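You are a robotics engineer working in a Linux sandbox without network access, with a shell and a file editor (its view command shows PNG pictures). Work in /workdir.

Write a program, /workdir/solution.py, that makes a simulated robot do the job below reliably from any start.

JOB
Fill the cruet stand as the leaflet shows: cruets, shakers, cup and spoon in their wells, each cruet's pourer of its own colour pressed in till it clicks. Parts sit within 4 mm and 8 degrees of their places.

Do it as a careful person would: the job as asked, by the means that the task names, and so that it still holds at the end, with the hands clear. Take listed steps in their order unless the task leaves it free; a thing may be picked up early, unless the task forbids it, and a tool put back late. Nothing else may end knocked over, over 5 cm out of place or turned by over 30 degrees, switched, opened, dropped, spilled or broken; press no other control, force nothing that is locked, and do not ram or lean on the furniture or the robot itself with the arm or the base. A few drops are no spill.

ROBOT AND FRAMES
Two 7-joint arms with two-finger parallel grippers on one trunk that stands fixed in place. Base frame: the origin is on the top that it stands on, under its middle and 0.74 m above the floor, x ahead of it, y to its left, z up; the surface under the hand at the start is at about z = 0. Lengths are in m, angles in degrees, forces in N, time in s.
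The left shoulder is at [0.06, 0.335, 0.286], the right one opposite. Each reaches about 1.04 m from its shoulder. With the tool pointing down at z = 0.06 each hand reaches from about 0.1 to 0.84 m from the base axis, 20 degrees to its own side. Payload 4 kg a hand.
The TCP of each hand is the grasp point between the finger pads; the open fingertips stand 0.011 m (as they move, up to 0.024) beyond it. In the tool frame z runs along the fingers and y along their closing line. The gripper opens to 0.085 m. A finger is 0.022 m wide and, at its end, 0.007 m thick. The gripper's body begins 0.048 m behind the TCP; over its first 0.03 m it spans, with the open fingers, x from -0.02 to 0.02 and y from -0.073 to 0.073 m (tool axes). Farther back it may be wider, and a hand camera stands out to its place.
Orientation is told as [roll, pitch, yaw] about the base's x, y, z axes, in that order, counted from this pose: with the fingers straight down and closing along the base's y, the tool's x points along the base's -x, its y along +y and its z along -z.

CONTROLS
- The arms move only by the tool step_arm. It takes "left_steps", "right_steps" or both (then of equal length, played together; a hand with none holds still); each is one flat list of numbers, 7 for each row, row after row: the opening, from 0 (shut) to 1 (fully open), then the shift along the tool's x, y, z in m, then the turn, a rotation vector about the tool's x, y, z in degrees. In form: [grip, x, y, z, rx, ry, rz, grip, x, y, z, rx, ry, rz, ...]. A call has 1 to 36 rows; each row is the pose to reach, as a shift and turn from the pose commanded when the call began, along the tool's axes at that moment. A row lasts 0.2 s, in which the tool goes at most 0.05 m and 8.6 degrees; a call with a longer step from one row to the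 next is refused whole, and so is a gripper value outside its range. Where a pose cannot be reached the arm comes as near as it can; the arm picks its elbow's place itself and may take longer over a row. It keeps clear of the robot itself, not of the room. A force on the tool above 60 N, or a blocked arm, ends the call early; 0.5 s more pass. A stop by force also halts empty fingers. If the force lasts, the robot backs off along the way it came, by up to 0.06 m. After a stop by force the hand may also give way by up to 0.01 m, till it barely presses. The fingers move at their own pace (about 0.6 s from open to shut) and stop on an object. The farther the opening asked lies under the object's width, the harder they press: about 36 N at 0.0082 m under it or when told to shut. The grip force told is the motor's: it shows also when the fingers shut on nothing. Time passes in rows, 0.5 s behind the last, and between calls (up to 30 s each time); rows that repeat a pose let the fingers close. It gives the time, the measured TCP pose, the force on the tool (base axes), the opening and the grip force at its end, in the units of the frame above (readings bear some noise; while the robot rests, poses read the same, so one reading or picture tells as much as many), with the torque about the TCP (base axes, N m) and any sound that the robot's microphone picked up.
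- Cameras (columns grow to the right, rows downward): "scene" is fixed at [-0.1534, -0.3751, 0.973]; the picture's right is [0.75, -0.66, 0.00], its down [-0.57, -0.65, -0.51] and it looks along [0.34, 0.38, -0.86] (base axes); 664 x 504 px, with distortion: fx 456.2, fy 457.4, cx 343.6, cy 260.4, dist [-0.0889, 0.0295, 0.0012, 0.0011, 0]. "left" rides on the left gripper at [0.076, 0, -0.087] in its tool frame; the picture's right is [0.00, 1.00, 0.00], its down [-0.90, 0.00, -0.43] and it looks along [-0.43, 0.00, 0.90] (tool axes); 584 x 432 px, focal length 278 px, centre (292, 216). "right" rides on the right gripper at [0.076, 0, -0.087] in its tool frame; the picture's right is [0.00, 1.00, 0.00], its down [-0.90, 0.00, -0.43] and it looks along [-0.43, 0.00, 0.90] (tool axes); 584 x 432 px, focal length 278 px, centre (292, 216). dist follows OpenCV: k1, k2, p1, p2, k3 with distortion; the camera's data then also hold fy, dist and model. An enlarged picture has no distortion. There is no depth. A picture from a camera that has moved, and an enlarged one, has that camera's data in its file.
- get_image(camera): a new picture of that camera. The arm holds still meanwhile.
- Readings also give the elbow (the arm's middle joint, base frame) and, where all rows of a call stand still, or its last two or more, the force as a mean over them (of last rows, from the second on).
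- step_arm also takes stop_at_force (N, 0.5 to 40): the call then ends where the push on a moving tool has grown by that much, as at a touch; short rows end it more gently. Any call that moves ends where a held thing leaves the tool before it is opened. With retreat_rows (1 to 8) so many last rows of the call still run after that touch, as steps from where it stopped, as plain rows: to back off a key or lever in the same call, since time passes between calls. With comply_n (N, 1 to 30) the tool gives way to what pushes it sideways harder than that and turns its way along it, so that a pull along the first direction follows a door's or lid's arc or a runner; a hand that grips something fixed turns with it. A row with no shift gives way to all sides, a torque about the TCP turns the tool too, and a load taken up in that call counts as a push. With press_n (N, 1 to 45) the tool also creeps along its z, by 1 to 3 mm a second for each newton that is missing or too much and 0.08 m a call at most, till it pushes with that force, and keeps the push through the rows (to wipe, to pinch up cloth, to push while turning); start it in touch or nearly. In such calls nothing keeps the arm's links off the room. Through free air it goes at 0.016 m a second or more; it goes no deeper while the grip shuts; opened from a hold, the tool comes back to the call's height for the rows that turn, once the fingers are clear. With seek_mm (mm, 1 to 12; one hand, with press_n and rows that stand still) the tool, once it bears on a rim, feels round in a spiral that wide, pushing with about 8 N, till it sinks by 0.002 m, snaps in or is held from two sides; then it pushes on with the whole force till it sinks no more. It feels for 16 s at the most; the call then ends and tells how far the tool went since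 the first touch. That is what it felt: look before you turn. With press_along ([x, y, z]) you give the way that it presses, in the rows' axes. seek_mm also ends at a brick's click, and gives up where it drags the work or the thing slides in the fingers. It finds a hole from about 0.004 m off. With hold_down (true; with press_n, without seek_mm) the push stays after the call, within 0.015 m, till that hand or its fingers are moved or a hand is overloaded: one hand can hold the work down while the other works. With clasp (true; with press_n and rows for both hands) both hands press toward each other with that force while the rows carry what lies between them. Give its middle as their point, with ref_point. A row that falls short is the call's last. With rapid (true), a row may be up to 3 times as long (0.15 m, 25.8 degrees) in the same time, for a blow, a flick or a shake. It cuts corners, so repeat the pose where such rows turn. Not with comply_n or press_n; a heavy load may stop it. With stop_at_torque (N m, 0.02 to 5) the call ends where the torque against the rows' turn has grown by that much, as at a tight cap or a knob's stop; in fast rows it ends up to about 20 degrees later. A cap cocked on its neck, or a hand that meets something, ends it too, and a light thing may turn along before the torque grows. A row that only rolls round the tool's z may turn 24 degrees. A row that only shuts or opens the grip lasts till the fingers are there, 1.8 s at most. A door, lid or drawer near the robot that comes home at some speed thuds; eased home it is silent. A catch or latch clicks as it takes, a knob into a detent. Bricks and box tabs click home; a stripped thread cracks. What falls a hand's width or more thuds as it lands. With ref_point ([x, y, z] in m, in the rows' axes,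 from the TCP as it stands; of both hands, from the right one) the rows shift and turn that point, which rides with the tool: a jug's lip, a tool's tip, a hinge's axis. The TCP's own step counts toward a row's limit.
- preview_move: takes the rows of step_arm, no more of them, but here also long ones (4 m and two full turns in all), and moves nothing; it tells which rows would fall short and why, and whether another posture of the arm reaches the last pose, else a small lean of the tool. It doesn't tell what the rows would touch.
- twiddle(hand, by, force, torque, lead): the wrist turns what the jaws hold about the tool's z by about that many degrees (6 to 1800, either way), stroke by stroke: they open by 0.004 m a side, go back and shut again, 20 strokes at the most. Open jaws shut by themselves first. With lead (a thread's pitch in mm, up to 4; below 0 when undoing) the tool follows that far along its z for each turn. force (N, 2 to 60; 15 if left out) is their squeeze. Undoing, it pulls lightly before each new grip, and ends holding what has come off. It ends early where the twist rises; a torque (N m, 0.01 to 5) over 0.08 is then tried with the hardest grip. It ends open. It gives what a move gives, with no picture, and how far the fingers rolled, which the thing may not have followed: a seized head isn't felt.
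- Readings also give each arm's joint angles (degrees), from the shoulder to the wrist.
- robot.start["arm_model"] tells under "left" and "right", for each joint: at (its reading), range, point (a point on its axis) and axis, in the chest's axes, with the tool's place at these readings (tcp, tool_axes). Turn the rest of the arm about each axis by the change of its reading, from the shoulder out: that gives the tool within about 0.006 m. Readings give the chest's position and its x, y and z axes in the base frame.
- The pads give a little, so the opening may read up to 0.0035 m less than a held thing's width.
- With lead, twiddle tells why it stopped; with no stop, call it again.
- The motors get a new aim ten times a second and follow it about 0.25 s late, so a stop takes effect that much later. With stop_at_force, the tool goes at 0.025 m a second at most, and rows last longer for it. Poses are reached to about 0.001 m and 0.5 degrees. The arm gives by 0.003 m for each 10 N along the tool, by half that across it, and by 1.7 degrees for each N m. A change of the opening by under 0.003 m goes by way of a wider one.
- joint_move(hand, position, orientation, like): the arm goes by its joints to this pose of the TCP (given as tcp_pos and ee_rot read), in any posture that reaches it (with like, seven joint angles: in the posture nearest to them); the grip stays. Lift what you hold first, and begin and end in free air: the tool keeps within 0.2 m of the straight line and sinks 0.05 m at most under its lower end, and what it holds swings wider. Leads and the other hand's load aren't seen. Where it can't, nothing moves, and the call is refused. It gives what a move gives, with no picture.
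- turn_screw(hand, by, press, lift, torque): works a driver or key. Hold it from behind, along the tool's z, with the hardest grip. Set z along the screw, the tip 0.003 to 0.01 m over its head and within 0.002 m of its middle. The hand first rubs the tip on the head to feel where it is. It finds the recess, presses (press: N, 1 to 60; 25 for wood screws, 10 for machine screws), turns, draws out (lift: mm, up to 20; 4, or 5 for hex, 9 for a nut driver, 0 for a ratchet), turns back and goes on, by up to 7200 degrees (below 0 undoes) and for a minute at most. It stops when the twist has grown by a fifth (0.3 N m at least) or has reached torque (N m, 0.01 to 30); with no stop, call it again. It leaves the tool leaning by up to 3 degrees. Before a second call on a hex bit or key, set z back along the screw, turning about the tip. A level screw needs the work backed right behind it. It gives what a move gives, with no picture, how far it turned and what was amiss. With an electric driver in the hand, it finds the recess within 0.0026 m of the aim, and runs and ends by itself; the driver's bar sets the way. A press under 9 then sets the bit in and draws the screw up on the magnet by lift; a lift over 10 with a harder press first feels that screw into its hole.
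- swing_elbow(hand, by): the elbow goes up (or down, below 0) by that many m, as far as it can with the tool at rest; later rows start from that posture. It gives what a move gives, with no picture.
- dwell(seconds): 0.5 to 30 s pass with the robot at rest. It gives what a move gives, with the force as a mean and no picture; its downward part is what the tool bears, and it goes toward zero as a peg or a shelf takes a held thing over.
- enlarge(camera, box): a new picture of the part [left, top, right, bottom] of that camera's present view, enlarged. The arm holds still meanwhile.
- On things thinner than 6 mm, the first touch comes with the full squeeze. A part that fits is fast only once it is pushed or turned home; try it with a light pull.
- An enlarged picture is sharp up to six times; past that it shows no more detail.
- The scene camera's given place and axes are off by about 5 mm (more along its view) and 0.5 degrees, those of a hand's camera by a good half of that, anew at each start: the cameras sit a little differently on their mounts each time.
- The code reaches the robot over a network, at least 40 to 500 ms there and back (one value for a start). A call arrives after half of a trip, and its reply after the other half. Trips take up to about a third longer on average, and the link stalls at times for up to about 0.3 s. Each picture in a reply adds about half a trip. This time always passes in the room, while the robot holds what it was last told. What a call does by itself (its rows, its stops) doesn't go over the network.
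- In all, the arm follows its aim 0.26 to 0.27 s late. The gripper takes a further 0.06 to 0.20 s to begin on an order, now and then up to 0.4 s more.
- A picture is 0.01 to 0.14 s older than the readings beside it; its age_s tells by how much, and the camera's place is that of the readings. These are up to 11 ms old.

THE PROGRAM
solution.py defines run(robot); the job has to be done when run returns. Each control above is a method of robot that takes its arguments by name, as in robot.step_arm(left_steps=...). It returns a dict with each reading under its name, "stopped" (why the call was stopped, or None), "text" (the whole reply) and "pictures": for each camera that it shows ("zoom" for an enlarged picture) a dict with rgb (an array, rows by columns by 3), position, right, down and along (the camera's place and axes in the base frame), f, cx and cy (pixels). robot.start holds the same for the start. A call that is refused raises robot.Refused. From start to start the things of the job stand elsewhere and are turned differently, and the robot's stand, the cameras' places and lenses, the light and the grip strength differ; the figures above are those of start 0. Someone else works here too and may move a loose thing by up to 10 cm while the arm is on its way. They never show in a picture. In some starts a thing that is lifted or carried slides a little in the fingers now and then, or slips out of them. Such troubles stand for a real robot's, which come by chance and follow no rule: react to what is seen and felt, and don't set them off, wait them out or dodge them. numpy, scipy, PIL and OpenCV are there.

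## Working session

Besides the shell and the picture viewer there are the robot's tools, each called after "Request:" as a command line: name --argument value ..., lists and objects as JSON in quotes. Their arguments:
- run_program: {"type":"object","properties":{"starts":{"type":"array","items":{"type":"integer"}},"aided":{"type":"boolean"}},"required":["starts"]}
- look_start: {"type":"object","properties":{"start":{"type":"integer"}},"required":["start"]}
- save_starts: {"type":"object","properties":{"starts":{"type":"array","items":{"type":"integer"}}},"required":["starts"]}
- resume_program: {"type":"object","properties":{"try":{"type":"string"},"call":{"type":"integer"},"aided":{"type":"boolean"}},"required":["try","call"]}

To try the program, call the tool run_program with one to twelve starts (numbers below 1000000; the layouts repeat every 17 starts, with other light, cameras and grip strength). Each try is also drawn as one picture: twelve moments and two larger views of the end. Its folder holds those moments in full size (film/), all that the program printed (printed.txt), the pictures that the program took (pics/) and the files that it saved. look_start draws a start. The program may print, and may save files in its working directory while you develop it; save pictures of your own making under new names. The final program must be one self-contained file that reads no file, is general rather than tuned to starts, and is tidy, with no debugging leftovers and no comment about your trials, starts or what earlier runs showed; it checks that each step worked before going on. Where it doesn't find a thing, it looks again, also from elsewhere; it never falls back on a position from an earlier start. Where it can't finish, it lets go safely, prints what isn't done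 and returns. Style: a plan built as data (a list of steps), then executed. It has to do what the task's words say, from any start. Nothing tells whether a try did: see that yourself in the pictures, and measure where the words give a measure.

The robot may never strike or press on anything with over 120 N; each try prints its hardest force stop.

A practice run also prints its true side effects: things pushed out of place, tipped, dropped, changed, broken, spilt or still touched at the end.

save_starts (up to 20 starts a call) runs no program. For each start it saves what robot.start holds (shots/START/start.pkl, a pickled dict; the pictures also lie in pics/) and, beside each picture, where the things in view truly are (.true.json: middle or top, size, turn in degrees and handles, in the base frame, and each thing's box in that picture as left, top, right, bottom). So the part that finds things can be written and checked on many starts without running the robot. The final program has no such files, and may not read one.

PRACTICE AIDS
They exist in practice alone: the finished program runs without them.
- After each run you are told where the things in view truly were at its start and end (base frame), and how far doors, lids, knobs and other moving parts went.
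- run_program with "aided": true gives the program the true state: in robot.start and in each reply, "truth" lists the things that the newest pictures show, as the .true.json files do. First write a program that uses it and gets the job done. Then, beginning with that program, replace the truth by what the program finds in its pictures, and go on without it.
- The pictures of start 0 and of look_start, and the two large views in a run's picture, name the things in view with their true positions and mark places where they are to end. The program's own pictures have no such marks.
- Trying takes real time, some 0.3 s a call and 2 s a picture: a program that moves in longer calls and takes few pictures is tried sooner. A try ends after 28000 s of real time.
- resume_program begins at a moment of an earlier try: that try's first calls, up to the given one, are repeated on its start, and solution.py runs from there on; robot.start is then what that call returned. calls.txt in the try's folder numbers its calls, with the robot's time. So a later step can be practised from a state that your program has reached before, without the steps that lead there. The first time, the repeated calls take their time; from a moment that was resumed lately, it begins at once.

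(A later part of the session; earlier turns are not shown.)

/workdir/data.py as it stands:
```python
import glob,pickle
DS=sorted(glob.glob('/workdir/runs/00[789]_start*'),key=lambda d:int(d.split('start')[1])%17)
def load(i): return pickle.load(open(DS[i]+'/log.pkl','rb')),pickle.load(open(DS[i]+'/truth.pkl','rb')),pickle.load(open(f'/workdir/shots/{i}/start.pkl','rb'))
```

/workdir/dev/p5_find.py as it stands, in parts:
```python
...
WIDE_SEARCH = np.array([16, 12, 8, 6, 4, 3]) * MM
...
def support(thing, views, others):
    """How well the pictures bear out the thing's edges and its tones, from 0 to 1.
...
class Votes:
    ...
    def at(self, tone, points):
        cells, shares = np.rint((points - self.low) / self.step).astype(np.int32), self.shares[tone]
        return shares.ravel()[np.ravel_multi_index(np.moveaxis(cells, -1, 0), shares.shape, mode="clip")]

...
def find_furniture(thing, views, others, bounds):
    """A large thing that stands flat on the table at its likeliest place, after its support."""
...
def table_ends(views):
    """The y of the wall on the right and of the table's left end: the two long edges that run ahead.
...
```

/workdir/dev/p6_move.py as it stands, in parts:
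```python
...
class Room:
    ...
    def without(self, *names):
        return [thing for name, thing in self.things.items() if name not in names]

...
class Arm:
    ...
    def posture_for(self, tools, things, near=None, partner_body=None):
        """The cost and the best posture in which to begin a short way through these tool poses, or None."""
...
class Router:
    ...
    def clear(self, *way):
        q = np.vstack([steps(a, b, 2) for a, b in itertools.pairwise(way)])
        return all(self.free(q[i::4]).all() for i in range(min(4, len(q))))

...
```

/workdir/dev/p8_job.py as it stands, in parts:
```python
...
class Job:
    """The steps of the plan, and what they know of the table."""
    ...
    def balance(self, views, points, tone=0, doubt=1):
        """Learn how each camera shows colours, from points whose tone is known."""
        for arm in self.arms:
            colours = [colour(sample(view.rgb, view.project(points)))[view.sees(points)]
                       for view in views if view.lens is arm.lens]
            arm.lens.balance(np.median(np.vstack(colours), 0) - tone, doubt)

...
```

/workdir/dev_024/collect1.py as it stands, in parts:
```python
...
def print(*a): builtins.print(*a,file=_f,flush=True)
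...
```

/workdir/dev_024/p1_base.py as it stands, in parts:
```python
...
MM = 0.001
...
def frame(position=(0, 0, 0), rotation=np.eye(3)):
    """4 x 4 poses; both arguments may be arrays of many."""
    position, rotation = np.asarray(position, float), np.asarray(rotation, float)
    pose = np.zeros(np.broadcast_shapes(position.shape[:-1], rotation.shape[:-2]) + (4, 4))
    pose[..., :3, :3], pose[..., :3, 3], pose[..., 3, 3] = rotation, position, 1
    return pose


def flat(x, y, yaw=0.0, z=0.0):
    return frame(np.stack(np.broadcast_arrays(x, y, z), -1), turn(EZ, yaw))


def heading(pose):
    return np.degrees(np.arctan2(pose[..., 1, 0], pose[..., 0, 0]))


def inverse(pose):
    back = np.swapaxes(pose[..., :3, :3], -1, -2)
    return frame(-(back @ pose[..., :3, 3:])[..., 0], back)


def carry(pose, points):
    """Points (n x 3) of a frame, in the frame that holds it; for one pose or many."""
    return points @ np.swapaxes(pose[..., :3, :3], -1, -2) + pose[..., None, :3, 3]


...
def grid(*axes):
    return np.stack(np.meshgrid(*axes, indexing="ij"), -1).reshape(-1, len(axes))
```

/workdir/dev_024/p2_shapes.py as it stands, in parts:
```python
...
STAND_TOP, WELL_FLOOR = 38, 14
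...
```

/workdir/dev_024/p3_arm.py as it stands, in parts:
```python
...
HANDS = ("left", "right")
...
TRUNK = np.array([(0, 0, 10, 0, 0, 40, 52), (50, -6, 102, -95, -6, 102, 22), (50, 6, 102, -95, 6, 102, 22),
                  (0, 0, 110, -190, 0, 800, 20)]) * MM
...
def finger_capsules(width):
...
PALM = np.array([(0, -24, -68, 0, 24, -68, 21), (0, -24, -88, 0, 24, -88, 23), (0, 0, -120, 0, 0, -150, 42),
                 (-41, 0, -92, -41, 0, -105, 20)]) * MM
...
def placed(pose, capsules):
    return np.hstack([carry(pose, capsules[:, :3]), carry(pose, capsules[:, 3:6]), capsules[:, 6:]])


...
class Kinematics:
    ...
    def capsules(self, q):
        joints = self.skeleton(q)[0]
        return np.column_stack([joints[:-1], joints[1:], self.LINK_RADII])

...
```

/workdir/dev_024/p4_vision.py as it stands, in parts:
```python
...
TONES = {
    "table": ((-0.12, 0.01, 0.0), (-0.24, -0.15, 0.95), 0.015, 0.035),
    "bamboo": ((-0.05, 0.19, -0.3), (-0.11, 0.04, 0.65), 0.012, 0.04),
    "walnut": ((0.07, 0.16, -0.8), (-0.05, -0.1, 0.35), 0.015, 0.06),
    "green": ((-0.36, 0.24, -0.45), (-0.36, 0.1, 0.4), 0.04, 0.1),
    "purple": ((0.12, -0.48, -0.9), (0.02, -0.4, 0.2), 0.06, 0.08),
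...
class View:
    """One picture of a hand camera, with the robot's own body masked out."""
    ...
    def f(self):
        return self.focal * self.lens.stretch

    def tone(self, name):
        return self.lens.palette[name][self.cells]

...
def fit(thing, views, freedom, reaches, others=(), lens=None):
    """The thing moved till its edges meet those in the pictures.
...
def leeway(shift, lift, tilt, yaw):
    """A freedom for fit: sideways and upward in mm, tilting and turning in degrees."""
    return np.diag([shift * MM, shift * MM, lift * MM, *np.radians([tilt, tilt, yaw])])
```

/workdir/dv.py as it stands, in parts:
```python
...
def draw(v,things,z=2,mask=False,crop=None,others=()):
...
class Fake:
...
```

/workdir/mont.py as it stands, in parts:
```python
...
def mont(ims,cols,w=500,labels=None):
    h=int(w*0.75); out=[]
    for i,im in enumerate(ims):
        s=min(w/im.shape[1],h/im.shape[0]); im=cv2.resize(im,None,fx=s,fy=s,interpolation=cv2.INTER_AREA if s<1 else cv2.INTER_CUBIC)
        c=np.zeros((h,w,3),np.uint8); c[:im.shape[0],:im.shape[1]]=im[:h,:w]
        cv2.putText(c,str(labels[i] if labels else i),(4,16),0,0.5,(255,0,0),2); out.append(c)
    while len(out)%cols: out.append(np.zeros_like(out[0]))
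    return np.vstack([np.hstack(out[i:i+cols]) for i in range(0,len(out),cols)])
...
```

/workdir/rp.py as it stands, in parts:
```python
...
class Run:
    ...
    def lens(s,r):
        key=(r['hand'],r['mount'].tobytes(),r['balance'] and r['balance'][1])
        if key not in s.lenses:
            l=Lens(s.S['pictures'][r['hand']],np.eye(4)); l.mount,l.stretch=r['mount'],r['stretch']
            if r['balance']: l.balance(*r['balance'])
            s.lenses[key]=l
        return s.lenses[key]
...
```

```bash
cd /workdir && cat dv.py; cat rp.py; cat runs/028_start77/pics/012_left.json; cat runs/028_start77/pics/015_left.json; cat dev/x_debug.py
```

```text
"""dev helpers"""
import sys,glob,pickle,time
for f in sorted(glob.glob('/workdir/dev/p[0-9]_*.py')): exec(compile(open(f).read(),f,'exec'))
from data import load
from mont import mont
np.set_printoptions(precision=2,suppress=True,linewidth=160)
def other(hand): return HANDS[hand=='left']
NAMES={'cup':'steel mixing cup','spoon':'steel tablespoon','stand':'cruet stand'}
def mkviews(L,S):
    K={h:Kinematics(S,h) for h in HANDS}; lens={}; V=[]
    for P in L:
        h=P['hand']; tool=frame(*P['tcp'])
        if h not in lens: lens[h]=Lens(P,tool)
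        o=other(h)
        body=np.vstack([TRUNK,placed(tool,np.vstack([finger_capsules(P['width']),PALM])),K[h].capsules(P['q'][h])[:3],K[o].capsules(P['q'][o]),placed(K[o].forward(P['q'][o])[2],np.vstack([finger_capsules(0.085),PALM,CAMERA_BODY]))])
        v=View(P,lens[h],tool,body); v.tag=P['tag']; v.hand=h; v.raw=P['rgb']; V.append(v)
    return V,lens
def draw(v,things,z=2,mask=False,crop=None,others=()):
    im=cv2.resize(np.ascontiguousarray(v.raw[...,::-1]),None,fx=z,fy=z,interpolation=cv2.INTER_CUBIC)
    if mask:
        m=cv2.resize(v.open,None,fx=z,fy=z,interpolation=cv2.INTER_NEAREST)==0; im[m]=im[m]*0.7+np.array([70,20,0])
    for t in things:
        if t.pose is None: continue
        for p in v.outline(t,[o for o in others if o.name!=t.name and o.pose is not None])[1]: cv2.circle(im,tuple(np.round(((p+0.5)*z-0.5)*16).astype(int)),18,(255,0,0) if 'stand' not in t.name else (255,255,0),-1,cv2.LINE_AA,4)
    if crop is not None:
        c=(v.project(crop.centre[None])[0]+0.5)*z; r=crop.shape.reach*1.15*v.f/local(v.pose,crop.centre)[2]*z
        im=cv2.getRectSubPix(im,(int(r*2.66),int(r*2)),(float(c[0]),float(c[1])))
    return im
def getviews(i):
    L,T,S=load(i); V,lens=mkviews(L,S); sp,c=pickle.load(open('/workdir/tmp/calib.pkl','rb'))[i]
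    for h in lens: lens[h].mount,lens[h].stretch=c[h]
    for v in V: v.mask()
    st=all_things()[0][0].at(sp); P=carry(sp,grid(np.linspace(-130,130,40),[-70,-12,-8,72],[38.5])*MM)
    for h in lens: lens[h].balance(np.median(np.vstack([colour(sample(v.rgb,v.project(P))[v.sees(P)]) for v in V if v.hand==h and v.tag in('survey','stand')]),0))
    return V,T,st,S
def truthpose(t,length,sign=1):
    yaw,tilt=t['yaw'],t['tilt']
    R=turn(EZ,yaw)@turn(EX,tilt*sign) if tilt else turn(EZ,yaw)
    return frame(np.array(t['centre'])-R[:,2]*length/2,R)
PARTS={'oil cruet':(CRUET,'green'),'balsamic cruet':(CRUET,'purple'),'lemon cruet':(CRUET,'yellow'),'syrup cruet':(CRUET,'orange'),
 'green pourer':(POURER,'green'),'purple pourer':(POURER,'purple'),'yellow pourer':(POURER,'yellow'),'orange pourer':(POURER,'orange'),
 'salt shaker':(SHAKER,'white'),'pepper shaker':(SHAKER,'black'),'cup':(CUP,'steel'),'spoon':(SPOON,'steel')}
def edgescore(t,views,others=()):
    s=[]
    for v in views:
        pl,px,n,den=v.outline(t,others)
        if len(pl): m,c=v.edge_near(px,n,np.full(len(px),2.0)); s.append(c*np.exp(-(m/1.0)**2))
    return np.concatenate(s).mean() if s else 0
def scene(i):
    V,T,st,S=getviews(i); furn,parts=all_things()
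    F=[st]+[f.at(flat(*T[f.name]['centre'][:2],T[f.name]['yaw'])) for f in furn[1:]]
    return V,T,F,parts,S
POSES=pickle.load(open('/workdir/tmp/poses.pkl','rb'))
def perr(part,pose,tp):
    a,b=part.at(pose),part.at(tp)
    return norm(a.centre-b.centre)*1e3, angle(pose[:3,2],tp[:3,2]), (angle(pose[:3,1],tp[:3,1]) if part.shape is SPOON else 0)
class Fake:
    class Refused(Exception): pass
    def __init__(s,S): s.start=S
def world(i):
    L,T,S=load(i); furn,parts=all_things(); sp=pickle.load(open('/workdir/tmp/calib.pkl','rb'))[i][0]
    room=Room(); room.unseen_height=0
    for t in [furn[0].at(sp)]+[f.at(flat(*T[f.name]['centre'][:2],T[f.name]['yaw'])) for f in furn[1:]]+[p.at(POSES[i][p.name]) for p in parts]: room.things[t.name]=t
    wall=[-.554,-.704,-.452,-.602,-.554,-.554,-.554,-.656,-.755,-.605,-.554,-.653,-.653,-.656,-.503,-.455,-.653][i]; wall=round((wall+0.012+0.042)/0.05)*0.05-0.040
    room.bounds=np.array([[0,wall],[room.things['leaflet'].skin[:,0].max(),wall+1.2]])
    R=dict(S); arms=[Arm(Fake(S),h,R,room) for h in HANDS]; arms[0].partner,arms[1].partner=arms[1],arms[0]
    for a in arms: a.parked_body=a.body()
    for a,p in zip(arms,((0.40,0.40,0.56),(0.40,-0.32,0.56))):
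        tool=frame(p,turn(EY,-25)@turn(EZ,180)@DOWN); a.parking=tool,a.posture_for([tool],[])[1]; a.parked_body=a.body(a.parking[1]); setq(a,a.parking[1])
    return room,arms,parts
def setq(a,q):
    t=a.kinematics.forward(q)[2]; a.readings[a.hand+'_joint angles']=q; a.readings[a.hand+'_tcp_pos']=t[:3,3]; a.readings[a.hand+'_ee_rot']=Rotation.from_matrix(t[:3,:3]@DOWN).as_euler('xyz',degrees=True)
"""replay helper: R=Run('015_start0'); R.view(n); R.job(n)"""
from dv import *
class Run:
    def __init__(s,name):
        s.dir='/workdir/runs/'+name; s.recs=[]; f=open(s.dir+'/views.pkl','rb')
        while True:
            try: s.recs.append(pickle.load(f))
            except Exception: break
        s.layout=int(name.split('start')[1].split('_')[0])%17; s.lenses={}; s.S=pickle.load(open(f'/workdir/shots/{s.layout}/start.pkl','rb'))
    def lens(s,r):
        key=(r['hand'],r['mount'].tobytes(),r['balance'] and r['balance'][1])
        if key not in s.lenses:
            l=Lens(s.S['pictures'][r['hand']],np.eye(4)); l.mount,l.stretch=r['mount'],r['stretch']
            if r['balance']: l.balance(*r['balance'])
            s.lenses[key]=l
        return s.lenses[key]
    def view(s,n,final=True):
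        r=s.recs[n]; p=dict(r['picture']); p['rgb']=cv2.imdecode(np.frombuffer(p['rgb'],np.uint8),1)
        lr=[x for x in s.recs if x.get('hand')==r['hand']][-1] if final else r
        v=View(p,s.lens(lr),r['tool'],r['body']); v.raw=p['rgb']; v.number=n; v.hand=r['hand']; return v
    def job(s,n):
        r=s.recs[n]; j=Job(Fake(s.S)); j.arms[0].readings.update(r['readings']); j.room.bounds=r['bounds'].copy(); j.room.unseen_height=0
        al={t.name:t for t in j.furniture}|j.parts
        j.things.update({k:al[k].at(p) for k,p in r['things'].items()}); j.seated=set(r['seated'])
        for a in j.arms:
            ls=[x for x in s.recs if x.get('hand')==a.hand]
            if ls: a.lens=s.lens(ls[-1])
            if a.hand in r['loads']: a.load=al[r['loads'][a.hand][0]].at(r['loads'][a.hand][1])
        return j
    def show(s,ns,z=1.0,cols=3,w=600,out='/workdir/tmp/m.png',extra=lambda n:[],mask=False,marks=True):
        ims=[]
        for n in ns:
            j=s.job(min(n+1,len(s.recs)-1)) ; j0=s.job(n); v=s.view(n)
            th=list(j0.things.values())+[a.held for a in j0.arms if a.load is not None]
            ims.append(draw(v,(th if marks else [])+extra(n),2,mask,others=th))
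        cv2.imwrite(out,mont(ims,cols,w,['v%d %.0fs %s'%(n,s.recs[n]['clock'],'/'.join(s.recs[n]['stack'][-2:])) for n in ns]))
if __name__=='__main__':
    Run(sys.argv[1]).show([int(a) for a in sys.argv[2:] if a!='-'],cols=3 if len(sys.argv)>4 else 2,marks='-' not in sys.argv)
{"position": [0.5565, 0.4482, 0.5161], "right": [-0.0014, -1.0, -0.0043], "down": [-0.9024, -0.0006, 0.4308], "along": [-0.4308, 0.0045, -0.9024], "f": 278.4, "cx": 292.0, "cy": 216.0, "age_s": 0.046}{"position": [0.3813, 0.4984, 0.5225], "right": [0.0008, -1.0, -0.0022], "down": [-0.9831, -0.0013, 0.1835], "along": [-0.1835, 0.002, -0.9831], "f": 278.4, "cx": 292.0, "cy": 216.0, "age_s": 0.017}

# ================================================================ development logging (not part of the final program)
import functools, pickle, time, traceback
_log = open("log.txt", "w", buffering=1)
_state = dict(clock=0, truth={}, stack=[], views=0, job=None)
_dump = open("views.pkl", "wb")
_TRUE = {"cup": "steel mixing cup", "spoon": "steel tablespoon", "stand": "cruet stand"}
np.set_printoptions(precision=1, suppress=True, linewidth=200)
_print = print
PATIENCE, _CAP = 2400, 2800


def _say(*a):
    _log.write("%6.1f %s%s\n" % (_state["clock"], " " * len(_state["stack"]), " ".join(str(x) for x in a)))


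class _Cap(BaseException):
    pass


def print(*a):
    _say("PRINT", *a)
    if isinstance(a[0], Exception) and not isinstance(a[0], Mishap):
        _log.write(traceback.format_exc())
        _print("BUG", traceback.format_exc()[-300:])
    seen = _state.setdefault("printed", set())
    if str(a[0]) not in seen and (len(seen) < 7 or str(a[0]).startswith(("Not", "The"))):
        _print("%.0fs" % _state["clock"], *(str(x)[:110] for x in a))
    seen.add(str(a[0]))


def _err(thing):
    t = _state["truth"].get(_TRUE.get(thing.name, thing.name))
    if t is None or thing.pose is None:
        return ""
    tilt = angle(thing.pose[:3, 2], EZ)
    if thing.shape is SPOON:
        tilt = angle(-thing.pose[:3, 1], EZ)
    return " err%s tilt %.0f/%s yaw %.0f/%s" % ((thing.centre - t["centre"]) * 1e3, tilt, t["tilt"], heading(thing.pose), t["yaw"])


def _show(x):
    if isinstance(x, Thing):
        return x.name if x.pose is None else "%s@%s%s" % (x.name, np.round(x.centre * 1e3), _err(x))
    if isinstance(x, Pick):
        return "Pick(%s c%.1f slant%.0f w%.0f z%.0f rest%s)" % (x.arm.hand, x.cost, angle(x.grasp.tool[:3, 2], -EZ), x.grasp.width * 1e3, x.grasp.tool[2, 3] * 1e3, "RELAY" if x.relayed else None if x.rest is None else np.round(x.rest[:3, 3] * 1e3))
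    if isinstance(x, Place):
        return "Place(c%.1f %s yaw%.0f)" % (x.cost, np.round(x.goal[:3, 3] * 1e3), heading(x.goal))
    if isinstance(x, Arm):
        return x.hand
    if isinstance(x, View):
        return "v%d" % x.number
    if isinstance(x, (list, tuple)):
        if len(x) > 4 and isinstance(x[0], (str, View)):
            return "[%s..%s]" % (_show(x[0]), _show(x[-1]))
        return "[" + ",".join(_show(y) for y in x) + "]"
    if isinstance(x, np.ndarray) and x.shape == (4, 4):
        return "P%s" % np.round(x[:3, 3] * 1e3)
    if isinstance(x, (float, np.floating)):
        return "%.2f" % x
    return str(x)[:40] if isinstance(x, (str, bool, np.bool_, int, type(None))) else "."


def _wrap(cls, name, enter=True, after=None):
    inner = getattr(cls, name)

    @functools.wraps(inner)
    def outer(self, *a, **k):
        if enter:
            _say(">", name, *map(_show, a))
        _state["stack"].append(name)
        t0 = time.process_time()
        try:
            r = inner(self, *a, **k)
        finally:
            _state["stack"].pop()
        more = after(self, r, *a) if after else ""
        if r is not None or more or not enter:
            _say("<", name, _show(a[0]) if a and not enter else "", "=", _show(r), more, "cpu%.0f" % (time.process_time() - t0))
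        return r
    setattr(cls, name, outer)


def _record(kind, **data):
    pickle.dump(dict(kind=kind, clock=_state["clock"], stack=list(_state["stack"]), **data), _dump)
    _dump.flush()


def _snapshot(job):
    return dict(things={n: t.pose for n, t in job.things.items()}, seated=set(job.seated), bounds=job.room.bounds.copy(),
                loads={a.hand: (a.load.name, a.load.pose) for a in job.arms if a.load is not None}, truth=dict(_state["truth"]),
                readings={k: v for k, v in job.arms[0].readings.items() if k.startswith(HANDS)})


class _Spy:
    def __init__(self, robot):
        self.robot, self.start, self.Refused = robot, robot.start, robot.Refused

    def __getattr__(self, name):
        def call(**k):
            if _state["clock"] > _CAP:
                raise _Cap("cap")
            try:
                r = getattr(self.robot, name)(**k)
            except self.Refused as e:
                _say("REFUSED", name, str(e)[:100], np.round(k.get("like", [])), "from", [np.round(a.posture) for a in _state["job"].arms if a.hand == k.get("hand")])
                raise
            _state["clock"] = r.get("clock", _state["clock"])
            _state["truth"].update({t["name"]: t for t in r.get("truth") or []})
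            _state["calls"] = _state.get("calls", 0) + 1
            if name in ("get_image", "enlarge"):
                _state["picture"] = r["pictures"]["zoom" if name == "enlarge" else k["camera"]]
            h = k.get("hand") or ("left" if "left_steps" in k else "right")
            opts = {a: b for a, b in k.items() if a in ("stop_at_force", "press_n", "seek_mm")}
            if name == "joint_move":
                _state["swings"] = _state.get("swings", 0) + 1
            if opts or r.get("stopped") or r.get("heard"):
                _say("call", _state["calls"], name, opts, np.array(r[h + "_tcp_pos"]) * 1e3, "F", r[h + "_ft_force"], "w%.1f" % (r[h + "_width"] * 1e3),
                     "heard:%s" % r["heard"] if r.get("heard") else "", ("STOP " + ("touch" if "changed by as much" in r["stopped"] else r["stopped"][:160])) if r.get("stopped") else "")
            return r
        return call


_picture, _balance = Arm.picture, Lens.balance


def _picture2(self, *a, **k):
    view = _picture(self, *a, **k)
    view.number = _state["views"]
    _state["views"] += 1
    p = dict(_state["picture"])
    p["rgb"] = cv2.imencode(".png", np.asarray(p["rgb"], np.uint8))[1].tobytes()
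    _record("view", number=view.number, picture=p, hand=self.hand, tool=view.tool, body=view.body, mount=self.lens.mount, stretch=self.lens.stretch,
            balance=getattr(self.lens, "balanced", None), call=_state["calls"], **_snapshot(_state["job"]))
    return view


def _balance2(self, wood, doubt=1.0):
    self.balanced = wood, doubt
    _balance(self, wood, doubt)


Arm.picture, Lens.balance = _picture2, _balance2
_support, _polish, _find_part = support, polish, find_part


def support(thing, views, others):
    s = _support(thing, views, others)
    if _state["stack"] and _state["stack"][-1] in ("grip", "sitting", "check_stand") and not _state.get("quiet"):
        _say("support", _show(thing), _show(views), "%.2f" % s)
    _state["best"] = max(_state.get("best", 0), s)
    return s


def _quiet(f):
    def g(*a, **k):
        outer, _state["quiet"] = _state.get("quiet"), True
        r = f(*a, **k)
        _state["quiet"] = outer
        if not outer:
            _say(f.__name__, _show(a[1]), _show(r))
        return r
    return g


polish, find_part, find_furniture, labelled, calibrated = map(_quiet, (polish, find_part, find_furniture, labelled, calibrated))
_measure = Job.measure_load


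def _measure2(self, arm):
    before, _state["best"] = arm.held, 0
    r = _measure(self, arm)
    _say("load v%d best %.2f moved %s %.1fdeg w%.1f" % (_state["views"] - 1, _state["best"], (arm.held.centre - before.centre) * 1e3, apart(before.pose, arm.held.pose)[1], arm.width * 1e3), _show(arm.held), "" if r else "NOWATCH")
    return r


Job.measure_load = _measure2
for _n in ("survey", "make_room", "seat", "face_labels", "inspect", "finish", "bring", "adjust", "draw_out", "turn_label", "grip", "hand_over", "press_home", "put", "lower", "let_go", "set_aside", "clear_round", "overview", "calibrate", "free_hands", "look"):
    _wrap(Job, _n)
for _n in ("sitting", "straighten", "check_stand", "choose_place", "measure_load", "refresh", "find_label", "close_on"):
    _wrap(Job, _n, False)
_wrap(Job, "search", True, lambda s, r, names, *_: "\n        ".join([""] + [_show(s.things[n]) if n in s.things else n + " MISSING" for n in names]))
_wrap(Job, "read_labels", True, lambda s, r, *a: " ".join("%s %.1f/%.0f" % (n[:3], e, wrap(_state["truth"][n]["yaw"] - _state["truth"]["cruet stand"]["yaw"]) if _state["truth"] else 0) for n, e in s.label_errors.items()))
_wrap(Planner, "way", False)
_wrap(Router, "search", False)
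_run, _init = run, Job.__init__


def _init2(self, robot):
    _init(self, robot)
    _state["job"] = self


Job.__init__ = _init2


def run(robot):
    try:
        _run(_Spy(robot))
    except (Exception, _Cap):
        _log.write(traceback.format_exc())
        _print(traceback.format_exc()[-500:])
    job, T = _state["job"], _state["truth"]
    _record("end", **_snapshot(job))
    if "cruet stand" in T:
        stand, bad = flat(*T["cruet stand"]["centre"][:2], T["cruet stand"]["yaw"]), []
        things = {"stand": job.furniture[0].at(stand)}
        for n in ORDER:
            things[n] = job.parts[n].at(job.seat_of(n, things)[0])
            t = T.get(_TRUE.get(n, n))
            if t:
                e, yaw = norm(things[n].centre - t["centre"]) * 1e3, wrap(t["yaw"] - T["cruet stand"]["yaw"])
                _say("FINAL", n, "%.1f" % e, t["tilt"], yaw)
                if e > 3 or n in CRUETS and abs(yaw) > 5 or n != "spoon" and t["tilt"] > 4:
                    bad.append("%s %.0fmm t%s y%.0f" % (n, e, t["tilt"], yaw))
        _print("truth:", bad or "all good", "cpu %.0f views %d" % (time.process_time(), _state["views"]))
    elif "stand" in job.things:
        things = {"stand": job.things["stand"]}
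        for n in ORDER:
            things[n] = job.parts[n].at(job.seat_of(n, things)[0])
        _print("seats:", " ".join("%s %.0f,%.0f" % (n[:3], *things[n].centre[:2] * 1e3) for n in things if n not in POURERS), "yaw %.0f cpu %.0f" % (heading(things["stand"].pose), time.process_time()))
```

Request:
save_starts --starts '[77]'

```text
shots/77: start.pkl, pics/000_scene.true.json, pics/000_right.true.json, pics/000_left.true.json
```

```bash
cd /workdir && cat mont.py | head -30; python - <<'E'
import glob,cv2
from mont import mont
fs=sorted(f for f in glob.glob('runs/028_start77/pics/*.png') if '000_' not in f)
print(len(fs))
cv2.imwrite('tmp/m.png',mont([cv2.imread(f) for f in fs[:8]],4,420,[f[-13:] for f in fs[:8]]))
E
```

```text
import sys,cv2,numpy as np
def mont(ims,cols,w=500,labels=None):
    h=int(w*0.75); out=[]
    for i,im in enumerate(ims):
        s=min(w/im.shape[1],h/im.shape[0]); im=cv2.resize(im,None,fx=s,fy=s,interpolation=cv2.INTER_AREA if s<1 else cv2.INTER_CUBIC)
        c=np.zeros((h,w,3),np.uint8); c[:im.shape[0],:im.shape[1]]=im[:h,:w]
        cv2.putText(c,str(labels[i] if labels else i),(4,16),0,0.5,(255,0,0),2); out.append(c)
    while len(out)%cols: out.append(np.zeros_like(out[0]))
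    return np.vstack([np.hstack(out[i:i+cols]) for i in range(0,len(out),cols)])
if __name__=='__main__':
    out,cols,w=sys.argv[1],int(sys.argv[2]),int(sys.argv[3]); fs=sys.argv[4:]
    cv2.imwrite(out,mont([cv2.imread(f) for f in fs],cols,w,[f.split('/')[-1][:-4] for f in fs]))
24
```

View /workdir/tmp/m.png

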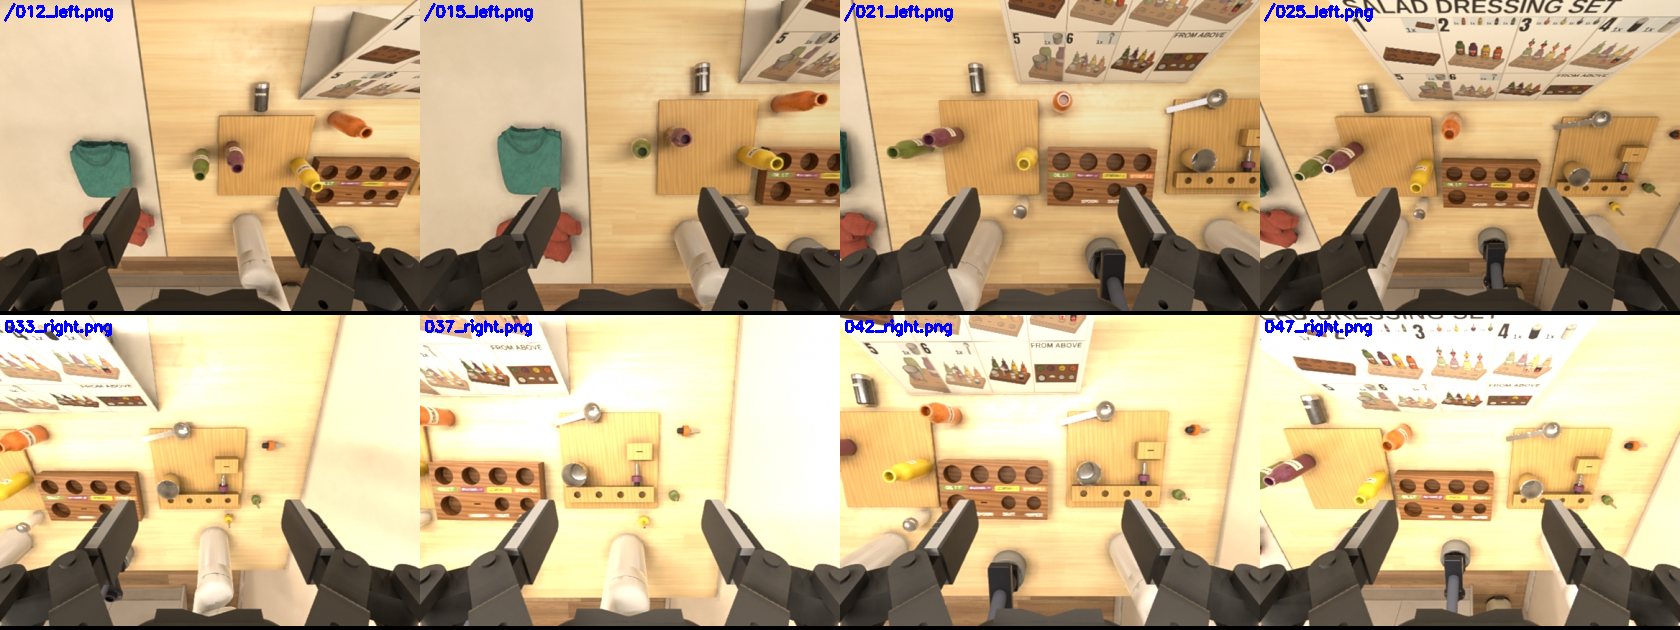

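```bash
cd /workdir && cat > clean_rp.py <<'E'
"""views from the pics of a clean run (hand assumed open and empty)"""
from dv import *
import json
def run_views(name, start, numbers=None):
    S=pickle.load(open(f'/workdir/shots/{start}/start.pkl','rb'))
    j=Job(Fake(S)); lens={a.hand:a.lens for a in j.arms}; V=[]
    for f in sorted(glob.glob(f'/workdir/runs/{name}/pics/*.json')):
        n,h=f.split('/')[-1][:-5].split('_')[:2]
        if int(n)==0 or h not in HANDS or numbers and int(n) not in numbers: continue
        P=json.load(open(f)); P['rgb']=cv2.imread(f[:-5]+'.png')[...,::-1].copy()
        cam=frame(P['position'],Rotation.from_matrix(np.transpose([P['right'],P['down'],P['along']])).as_matrix())
        tool=cam@inverse(lens[h].mount); a=j.arms[HANDS.index(h)]
        q=a.posture_for([tool],[])
        body=np.vstack([TRUNK,placed(tool,np.vstack([finger_capsules(0.085),PALM]))]+([a.kinematics.capsules(q[1])[:3]] if q else [])+[a.partner.parked_body])
        v=View(P,lens[h],tool,body); v.raw=P['rgb']; v.hand=h; v.number=int(n); V.append(v)
    return j,V
E
cat > tmp/t77.py <<'E'
from clean_rp import *
j,V=run_views('028_start77',77)
table = grid(np.linspace(0.1, 0.5, 30), np.linspace(-0.4, 0.45, 50), [0])
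for k,doubt in enumerate((2,1.5,3)):
    views=V[:8*(k+1)]
    j.balance(views, table, np.mean(TONES["table"][:2], 0), doubt)
    j.room.bounds[:,1]=table_ends(views); j.things.clear()
    print(j.room.bounds)
    for thing in j.furniture[:2]:
        others=j.room.without(thing.name)
        w,j.things[thing.name]=find_furniture(thing,views,others,j.room.bounds)
        t=j.things[thing.name]
        print(k,thing.name,round(w,3),t.centre*1e3,heading(t.pose),[round(support(t,[v for v in views if v.hand==h],others),3) for h in HANDS])
    if k==0: cv2.imwrite('tmp/m.png',mont([draw(v,j.things.values(),2,True) for v in views[2:8]],3,560))
E
PYTHONPATH=. python tmp/t77.py
```

```text
Traceback (most recent call last):
  File "/workdir/tmp/t77.py", line 1, in <module>
    from clean_rp import *
  File "/workdir/clean_rp.py", line 2, in <module>
    from dv import *
  File "/workdir/dv.py", line 3, in <module>
    for f in sorted(glob.glob('/workdir/dev/p[0-9]_*.py')): exec(compile(open(f).read(),f,'exec'))
                                                            ~~~~^^^^^^^^^^^^^^^^^^^^^^^^^^^^^^^^^^
  File "/workdir/dev/p1_base.py", line 8, in <module>
    import cv2
ModuleNotFoundError: No module named 'cv2'
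```

View /workdir/tmp/m.png

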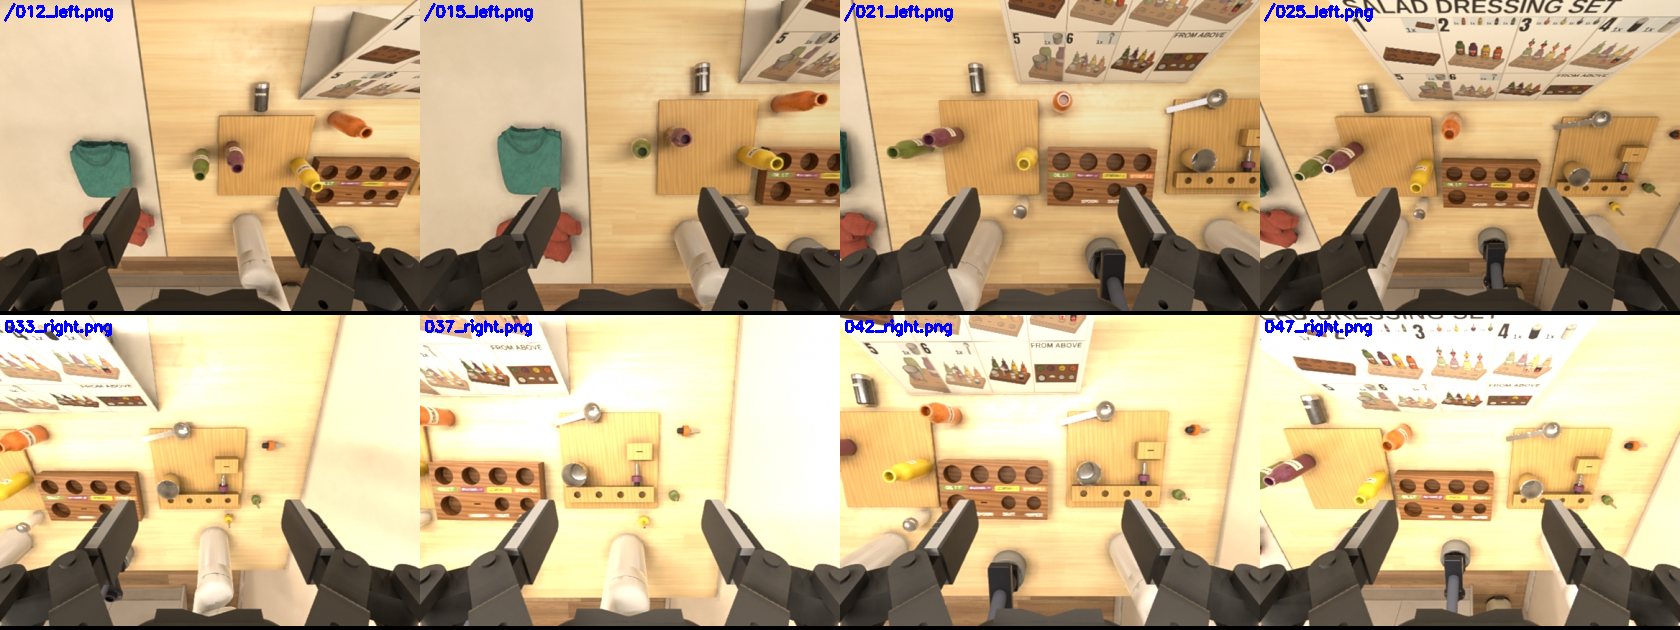

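```bash
cd /workdir && echo $PYTHONPATH; PYTHONPATH=.:$PYTHONPATH python tmp/t77.py
```

```text
[[ 0.   -0.59]
 [ 0.68  0.61]]
0 stand 0.506 [234.94  22.05  19.  ] -90.34503669961903 [np.float64(0.477), np.float64(0.529)]
0 leaflet 0.119 [ 470.66 -116.58  132.5 ] -70.00461653635429 [np.float64(0.096), np.float64(0.101)]
[[ 0.   -0.59]
 [ 0.68  0.62]]
1 stand 0.496 [234.3  22.4  19. ] -90.6067253350719 [np.float64(0.508), np.float64(0.478)]
1 leaflet 0.112 [554.84 198.81 132.5 ] -81.30374639026631 [np.float64(0.11), np.float64(0.112)]
[[ 0.   -0.59]
 [ 0.68  0.61]]
2 stand 0.461 [234.55  22.75  19.  ] -90.55177898039149 [np.float64(0.374), np.float64(0.545)]
2 leaflet 0.109 [547.79 207.13 132.5 ] -79.78699095623844 [np.float64(0.112), np.float64(0.103)]
```

View /workdir/tmp/m.png

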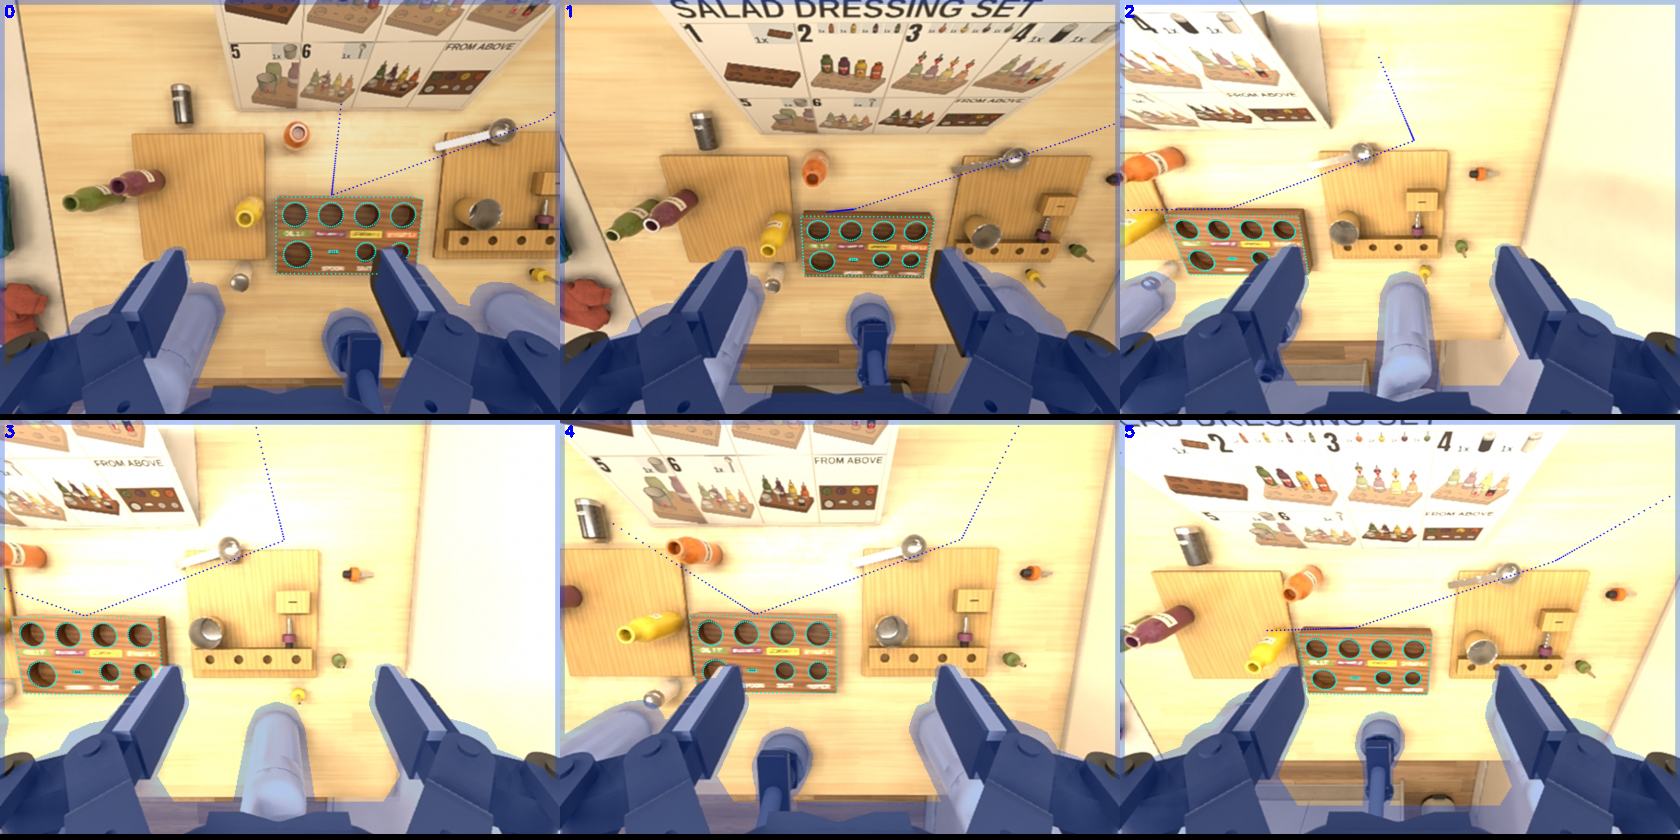

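```bash
cd /workdir && sed -n 85,103p dev/p2_shapes.py; grep -n "LEAFLET" dev/p*.py; cat > tmp/t77b.py <<'E'
from clean_rp import *
j,V=run_views('028_start77',77)
table = grid(np.linspace(0.1, 0.5, 30), np.linspace(-0.4, 0.45, 50), [0])
views=V[:8]; ims=[]
j.balance(views, table, np.mean(TONES["table"][:2], 0), 2)
j.room.bounds[:,1]=table_ends(views)
st=find_furniture(j.furniture[0],views,[],j.room.bounds)[1]
lf=j.furniture[1].at(flat(0.567,0.019,-90))
print(lf.centre, lf.low, lf.high)
sel=[views[i] for i in (2,3,6,7)]
ims+=[draw(v,[lf],2) for v in sel]
ims+=[cv2.cvtColor(np.uint8(v.tone('white')*255),8) for v in sel]
print('true support',support(lf,views,[st]), support(fit(lf,views,leeway(15,0,0,5),WIDE_SEARCH,[st]),views,[st]))
wood = carry(st.pose,grid(np.linspace(-130, 130, 40), [-70, -12, -8, 72], [STAND_TOP + 0.5]) * MM)
j.balance(views,wood)
ims+=[cv2.cvtColor(np.uint8(v.tone('white')*255),8) for v in sel]
print('true support',support(lf,views,[st]), support(fit(lf,views,leeway(15,0,0,5),WIDE_SEARCH,[st]),views,[st]))
w,t=find_furniture(j.furniture[1],views,[st],j.room.bounds); print(w,t.centre,heading(t.pose))
cv2.imwrite('tmp/m.png',mont(ims,4,420))
E
python tmp/t77b.py
```

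```text
class Easel(Shape):
    """A sheet that leans back on a prop; its face is towards -y."""

    def __init__(self, half_width, half_depth, ridge, height):
        feet = [(x, y, 0) for x in (-half_width, half_width) for y in (-half_depth, half_depth)]
        tops = [(x, ridge, height) for x in (-half_width, half_width)]
        super().__init__(np.array(feet + tops) * MM, np.vstack(
            [line(feet[0], feet[2], -EY), line(feet[0], tops[0], -EX), line(feet[2], tops[1], EX)]))
        self.planes = ConvexHull(self.skin).equations
        self.face = patch([np.add((x, -half_depth, 0), np.array([0, ridge + half_depth, height]) * up)
                           for x in np.linspace(15 - half_width, half_width - 15, 14) for up in (0.03, 0.2, 0.4)],
                          unit([0, -height, ridge + half_depth]))

    def distance(self, p):
        return (p @ self.planes[:, :3].T + self.planes[:, 3]).max(-1)


dev/p2_shapes.py:184:LEAFLET = Easel(210, 96.5, 35, 265)
dev/p5_find.py:100:    faces_robot = thing.shape is LEAFLET
dev/p5_find.py:363:    furniture = [Thing("stand", STAND, [("walnut", wood)]), Thing("leaflet", LEAFLET, [("white", LEAFLET.face)]),
[0.57 0.02 0.13] [ 0.47 -0.19 -0.  ] [0.66 0.23 0.27]
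true support 0.23455550692438387 0.2661627193123912
true support 0.2441186190052322 0.27039411225888593
0.13765188291805183 [0.54 0.2  0.13] -89.41663662620587
```

View /workdir/tmp/m.png

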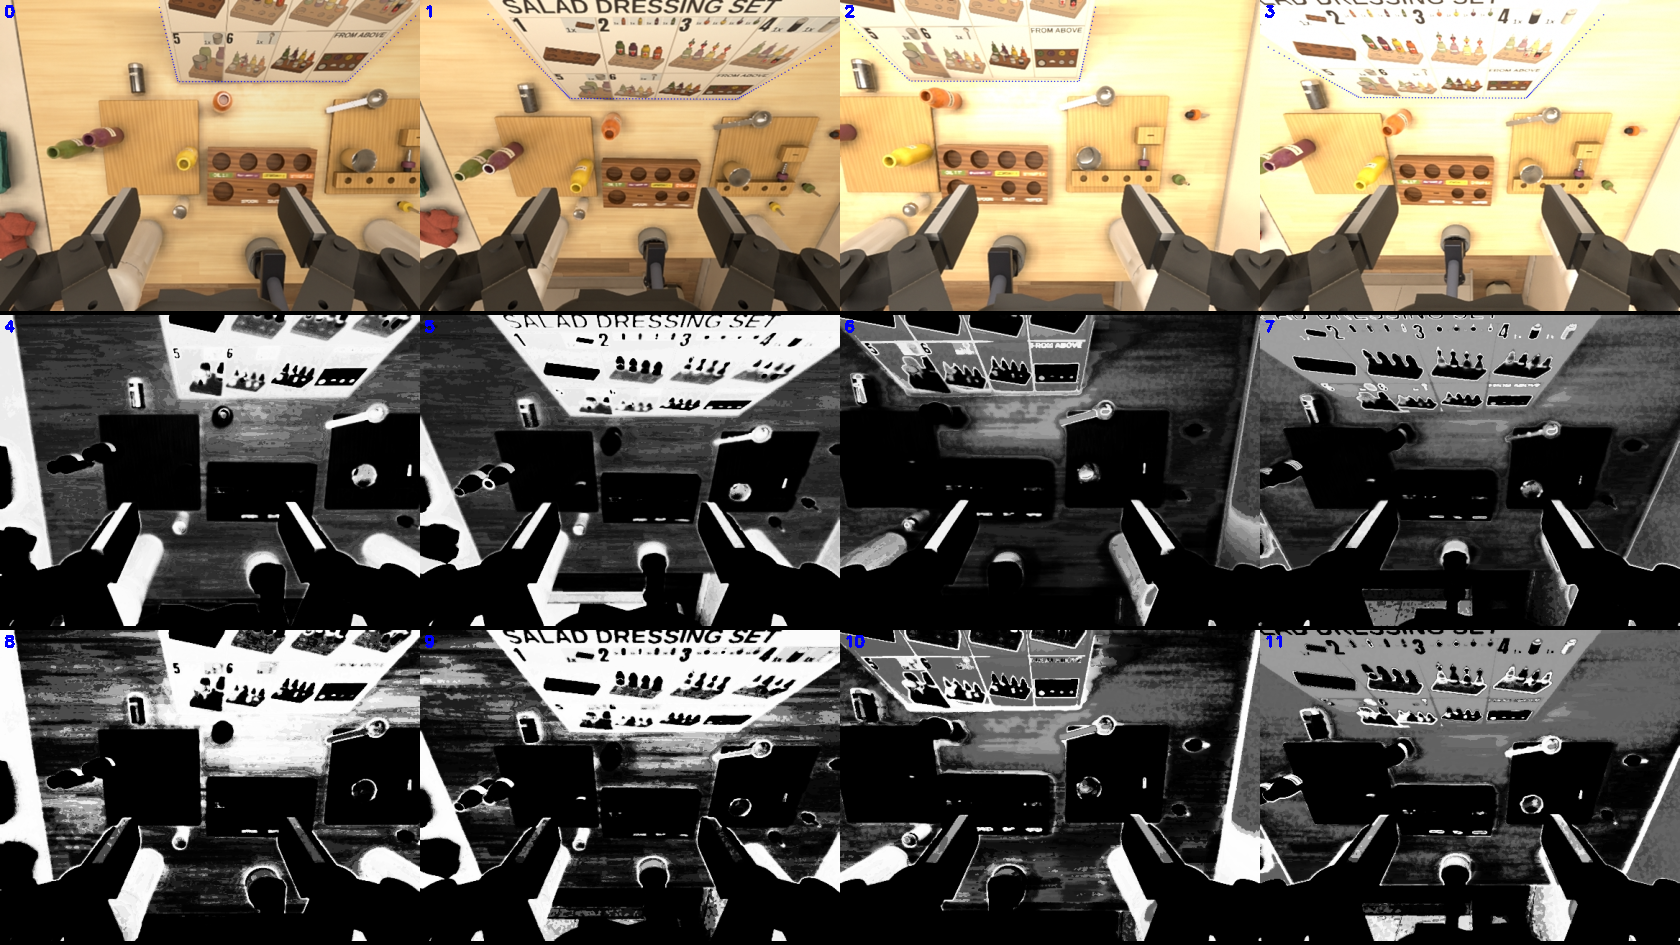

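Request:
save_starts --starts '[75,76,78,79,80,81,82,83,84,85,86]'

```text
shots/75: start.pkl, pics/000_scene.true.json, pics/000_right.true.json, pics/000_left.true.json
shots/76: start.pkl, pics/000_scene.true.json, pics/000_right.true.json, pics/000_left.true.json
shots/78: start.pkl, pics/000_scene.true.json, pics/000_right.true.json, pics/000_left.true.json
shots/79: start.pkl, pics/000_scene.true.json, pics/000_right.true.json, pics/000_left.true.json
shots/80: start.pkl, pics/000_scene.true.json, pics/000_right.true.json, pics/000_left.true.json
shots/81: start.pkl, pics/000_scene.true.json, pics/000_right.true.json, pics/000_left.true.json
shots/82: start.pkl, pics/000_scene.true.json, pics/000_right.true.json, pics/000_left.true.json
shots/83: start.pkl, pics/000_scene.true.json, pics/000_right.true.json, pics/000_left.true.json
shots/84: start.pkl, pics/000_scene.true.json, pics/000_right.true.json, pics/000_left.true.json
shots/85: start.pkl, pics/000_scene.true.json, pics/000_right.true.json, pics/000_left.true.json
shots/86: start.pkl, pics/000_scene.true.json, pics/000_right.true.json, pics/000_left.true.json
```

```bash
cd /workdir && ls runs | tr '\n' ' '; df -h . | tail -1; free -g | head -2; cat tmp/m1.sh; cat par.sh; ls runs/028_start75/pics | head -50 | tr '\n' ' '
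```

```text
002_start1 003_start4 004_start4 005_start14 006_start14 007_start19 007_start24 008_start17 008_start18 008_start20 008_start21 008_start22 008_start23 008_start25 008_start26 009_start27 009_start28 009_start29 009_start30 009_start31 009_start32 009_start33 010_start0 011_start0 012_start0 013_start0 014_start0 014_start5 015_start0 015_start5 016_start0 016_start5 017_start0 017_start1 017_start12 017_start14 017_start2 017_start3 017_start4 017_start6 017_start7 017_start9 018_start0 018_start1 018_start12 018_start13 018_start2 018_start3 018_start4 018_start6 018_start7 018_start9 019_start34 019_start35 019_start36 019_start37 019_start38 019_start41 019_start42 019_start44 019_start46 019_start47 019_start49 019_start50 020_start38 021_start51 021_start52 021_start53 021_start54 021_start55 021_start56 021_start57 021_start58 021_start59 021_start60 021_start61 021_start62 022_start56 023_start56 024_start63 024_start64 024_start65 024_start66 024_start67 024_start68 024_start69 024_start70 024_start71 024_start72 024_start73 024_start74 025_start70 026_start70 027_start72 028_start75 028_start76 028_start77 028_start78 028_start79 028_start80 028_start81 028_start82 028_start83 028_start84 028_start85 028_start86 /dev/vda        252G   13G   69G  16% /
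               total        used        free      shared  buff/cache   available
Mem:               3           0           3           0           0           3
export OMP_NUM_THREADS=1
(timeout 560 python -u $1 0 1 2 3 4 5 6 7 8 > tmp/o1.txt 2>&1 &  timeout 560 python -u $1 9 10 11 12 13 14 15 16 > tmp/o2.txt 2>&1; wait); cat tmp/o1.txt tmp/o2.txt | cut -c1-${W:-200}
#!/bin/bash
export OMP_NUM_THREADS=1 OPENBLAS_NUM_THREADS=1
python $1 0 1 2 3 4 5 6 7 > tmp/o1.txt 2>&1 &
python $1 8 9 10 11 12 13 14 15 16 > tmp/o2.txt 2>&1
wait; cat tmp/o1.txt tmp/o2.txt
000_left.json 000_left.png 000_right.json 000_right.png 000_scene.json 000_scene.png 012_left.json 012_left.png 015_left.json 015_left.png 021_left.json 021_left.png 025_left.json 025_left.png 033_right.json 033_right.png 037_right.json 037_right.png 042_right.json 042_right.png 047_right.json 047_right.png 051_right.json 051_right.png 056_right.json 056_right.png 062_right.json 062_right.png 074_left.json 074_left.png 080_left.json 080_left.png 090_left.json 090_left.png 095_left.json 095_left.png 096_zoom.json 096_zoom.png 1002_right.json 1002_right.png 1003_zoom.json 1003_zoom.png 1006_right.json 1006_right.png 1007_zoom.json 1007_zoom.png 1011_right.json 1011_right.png 1012_zoom.json 1012_zoom.png 
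```

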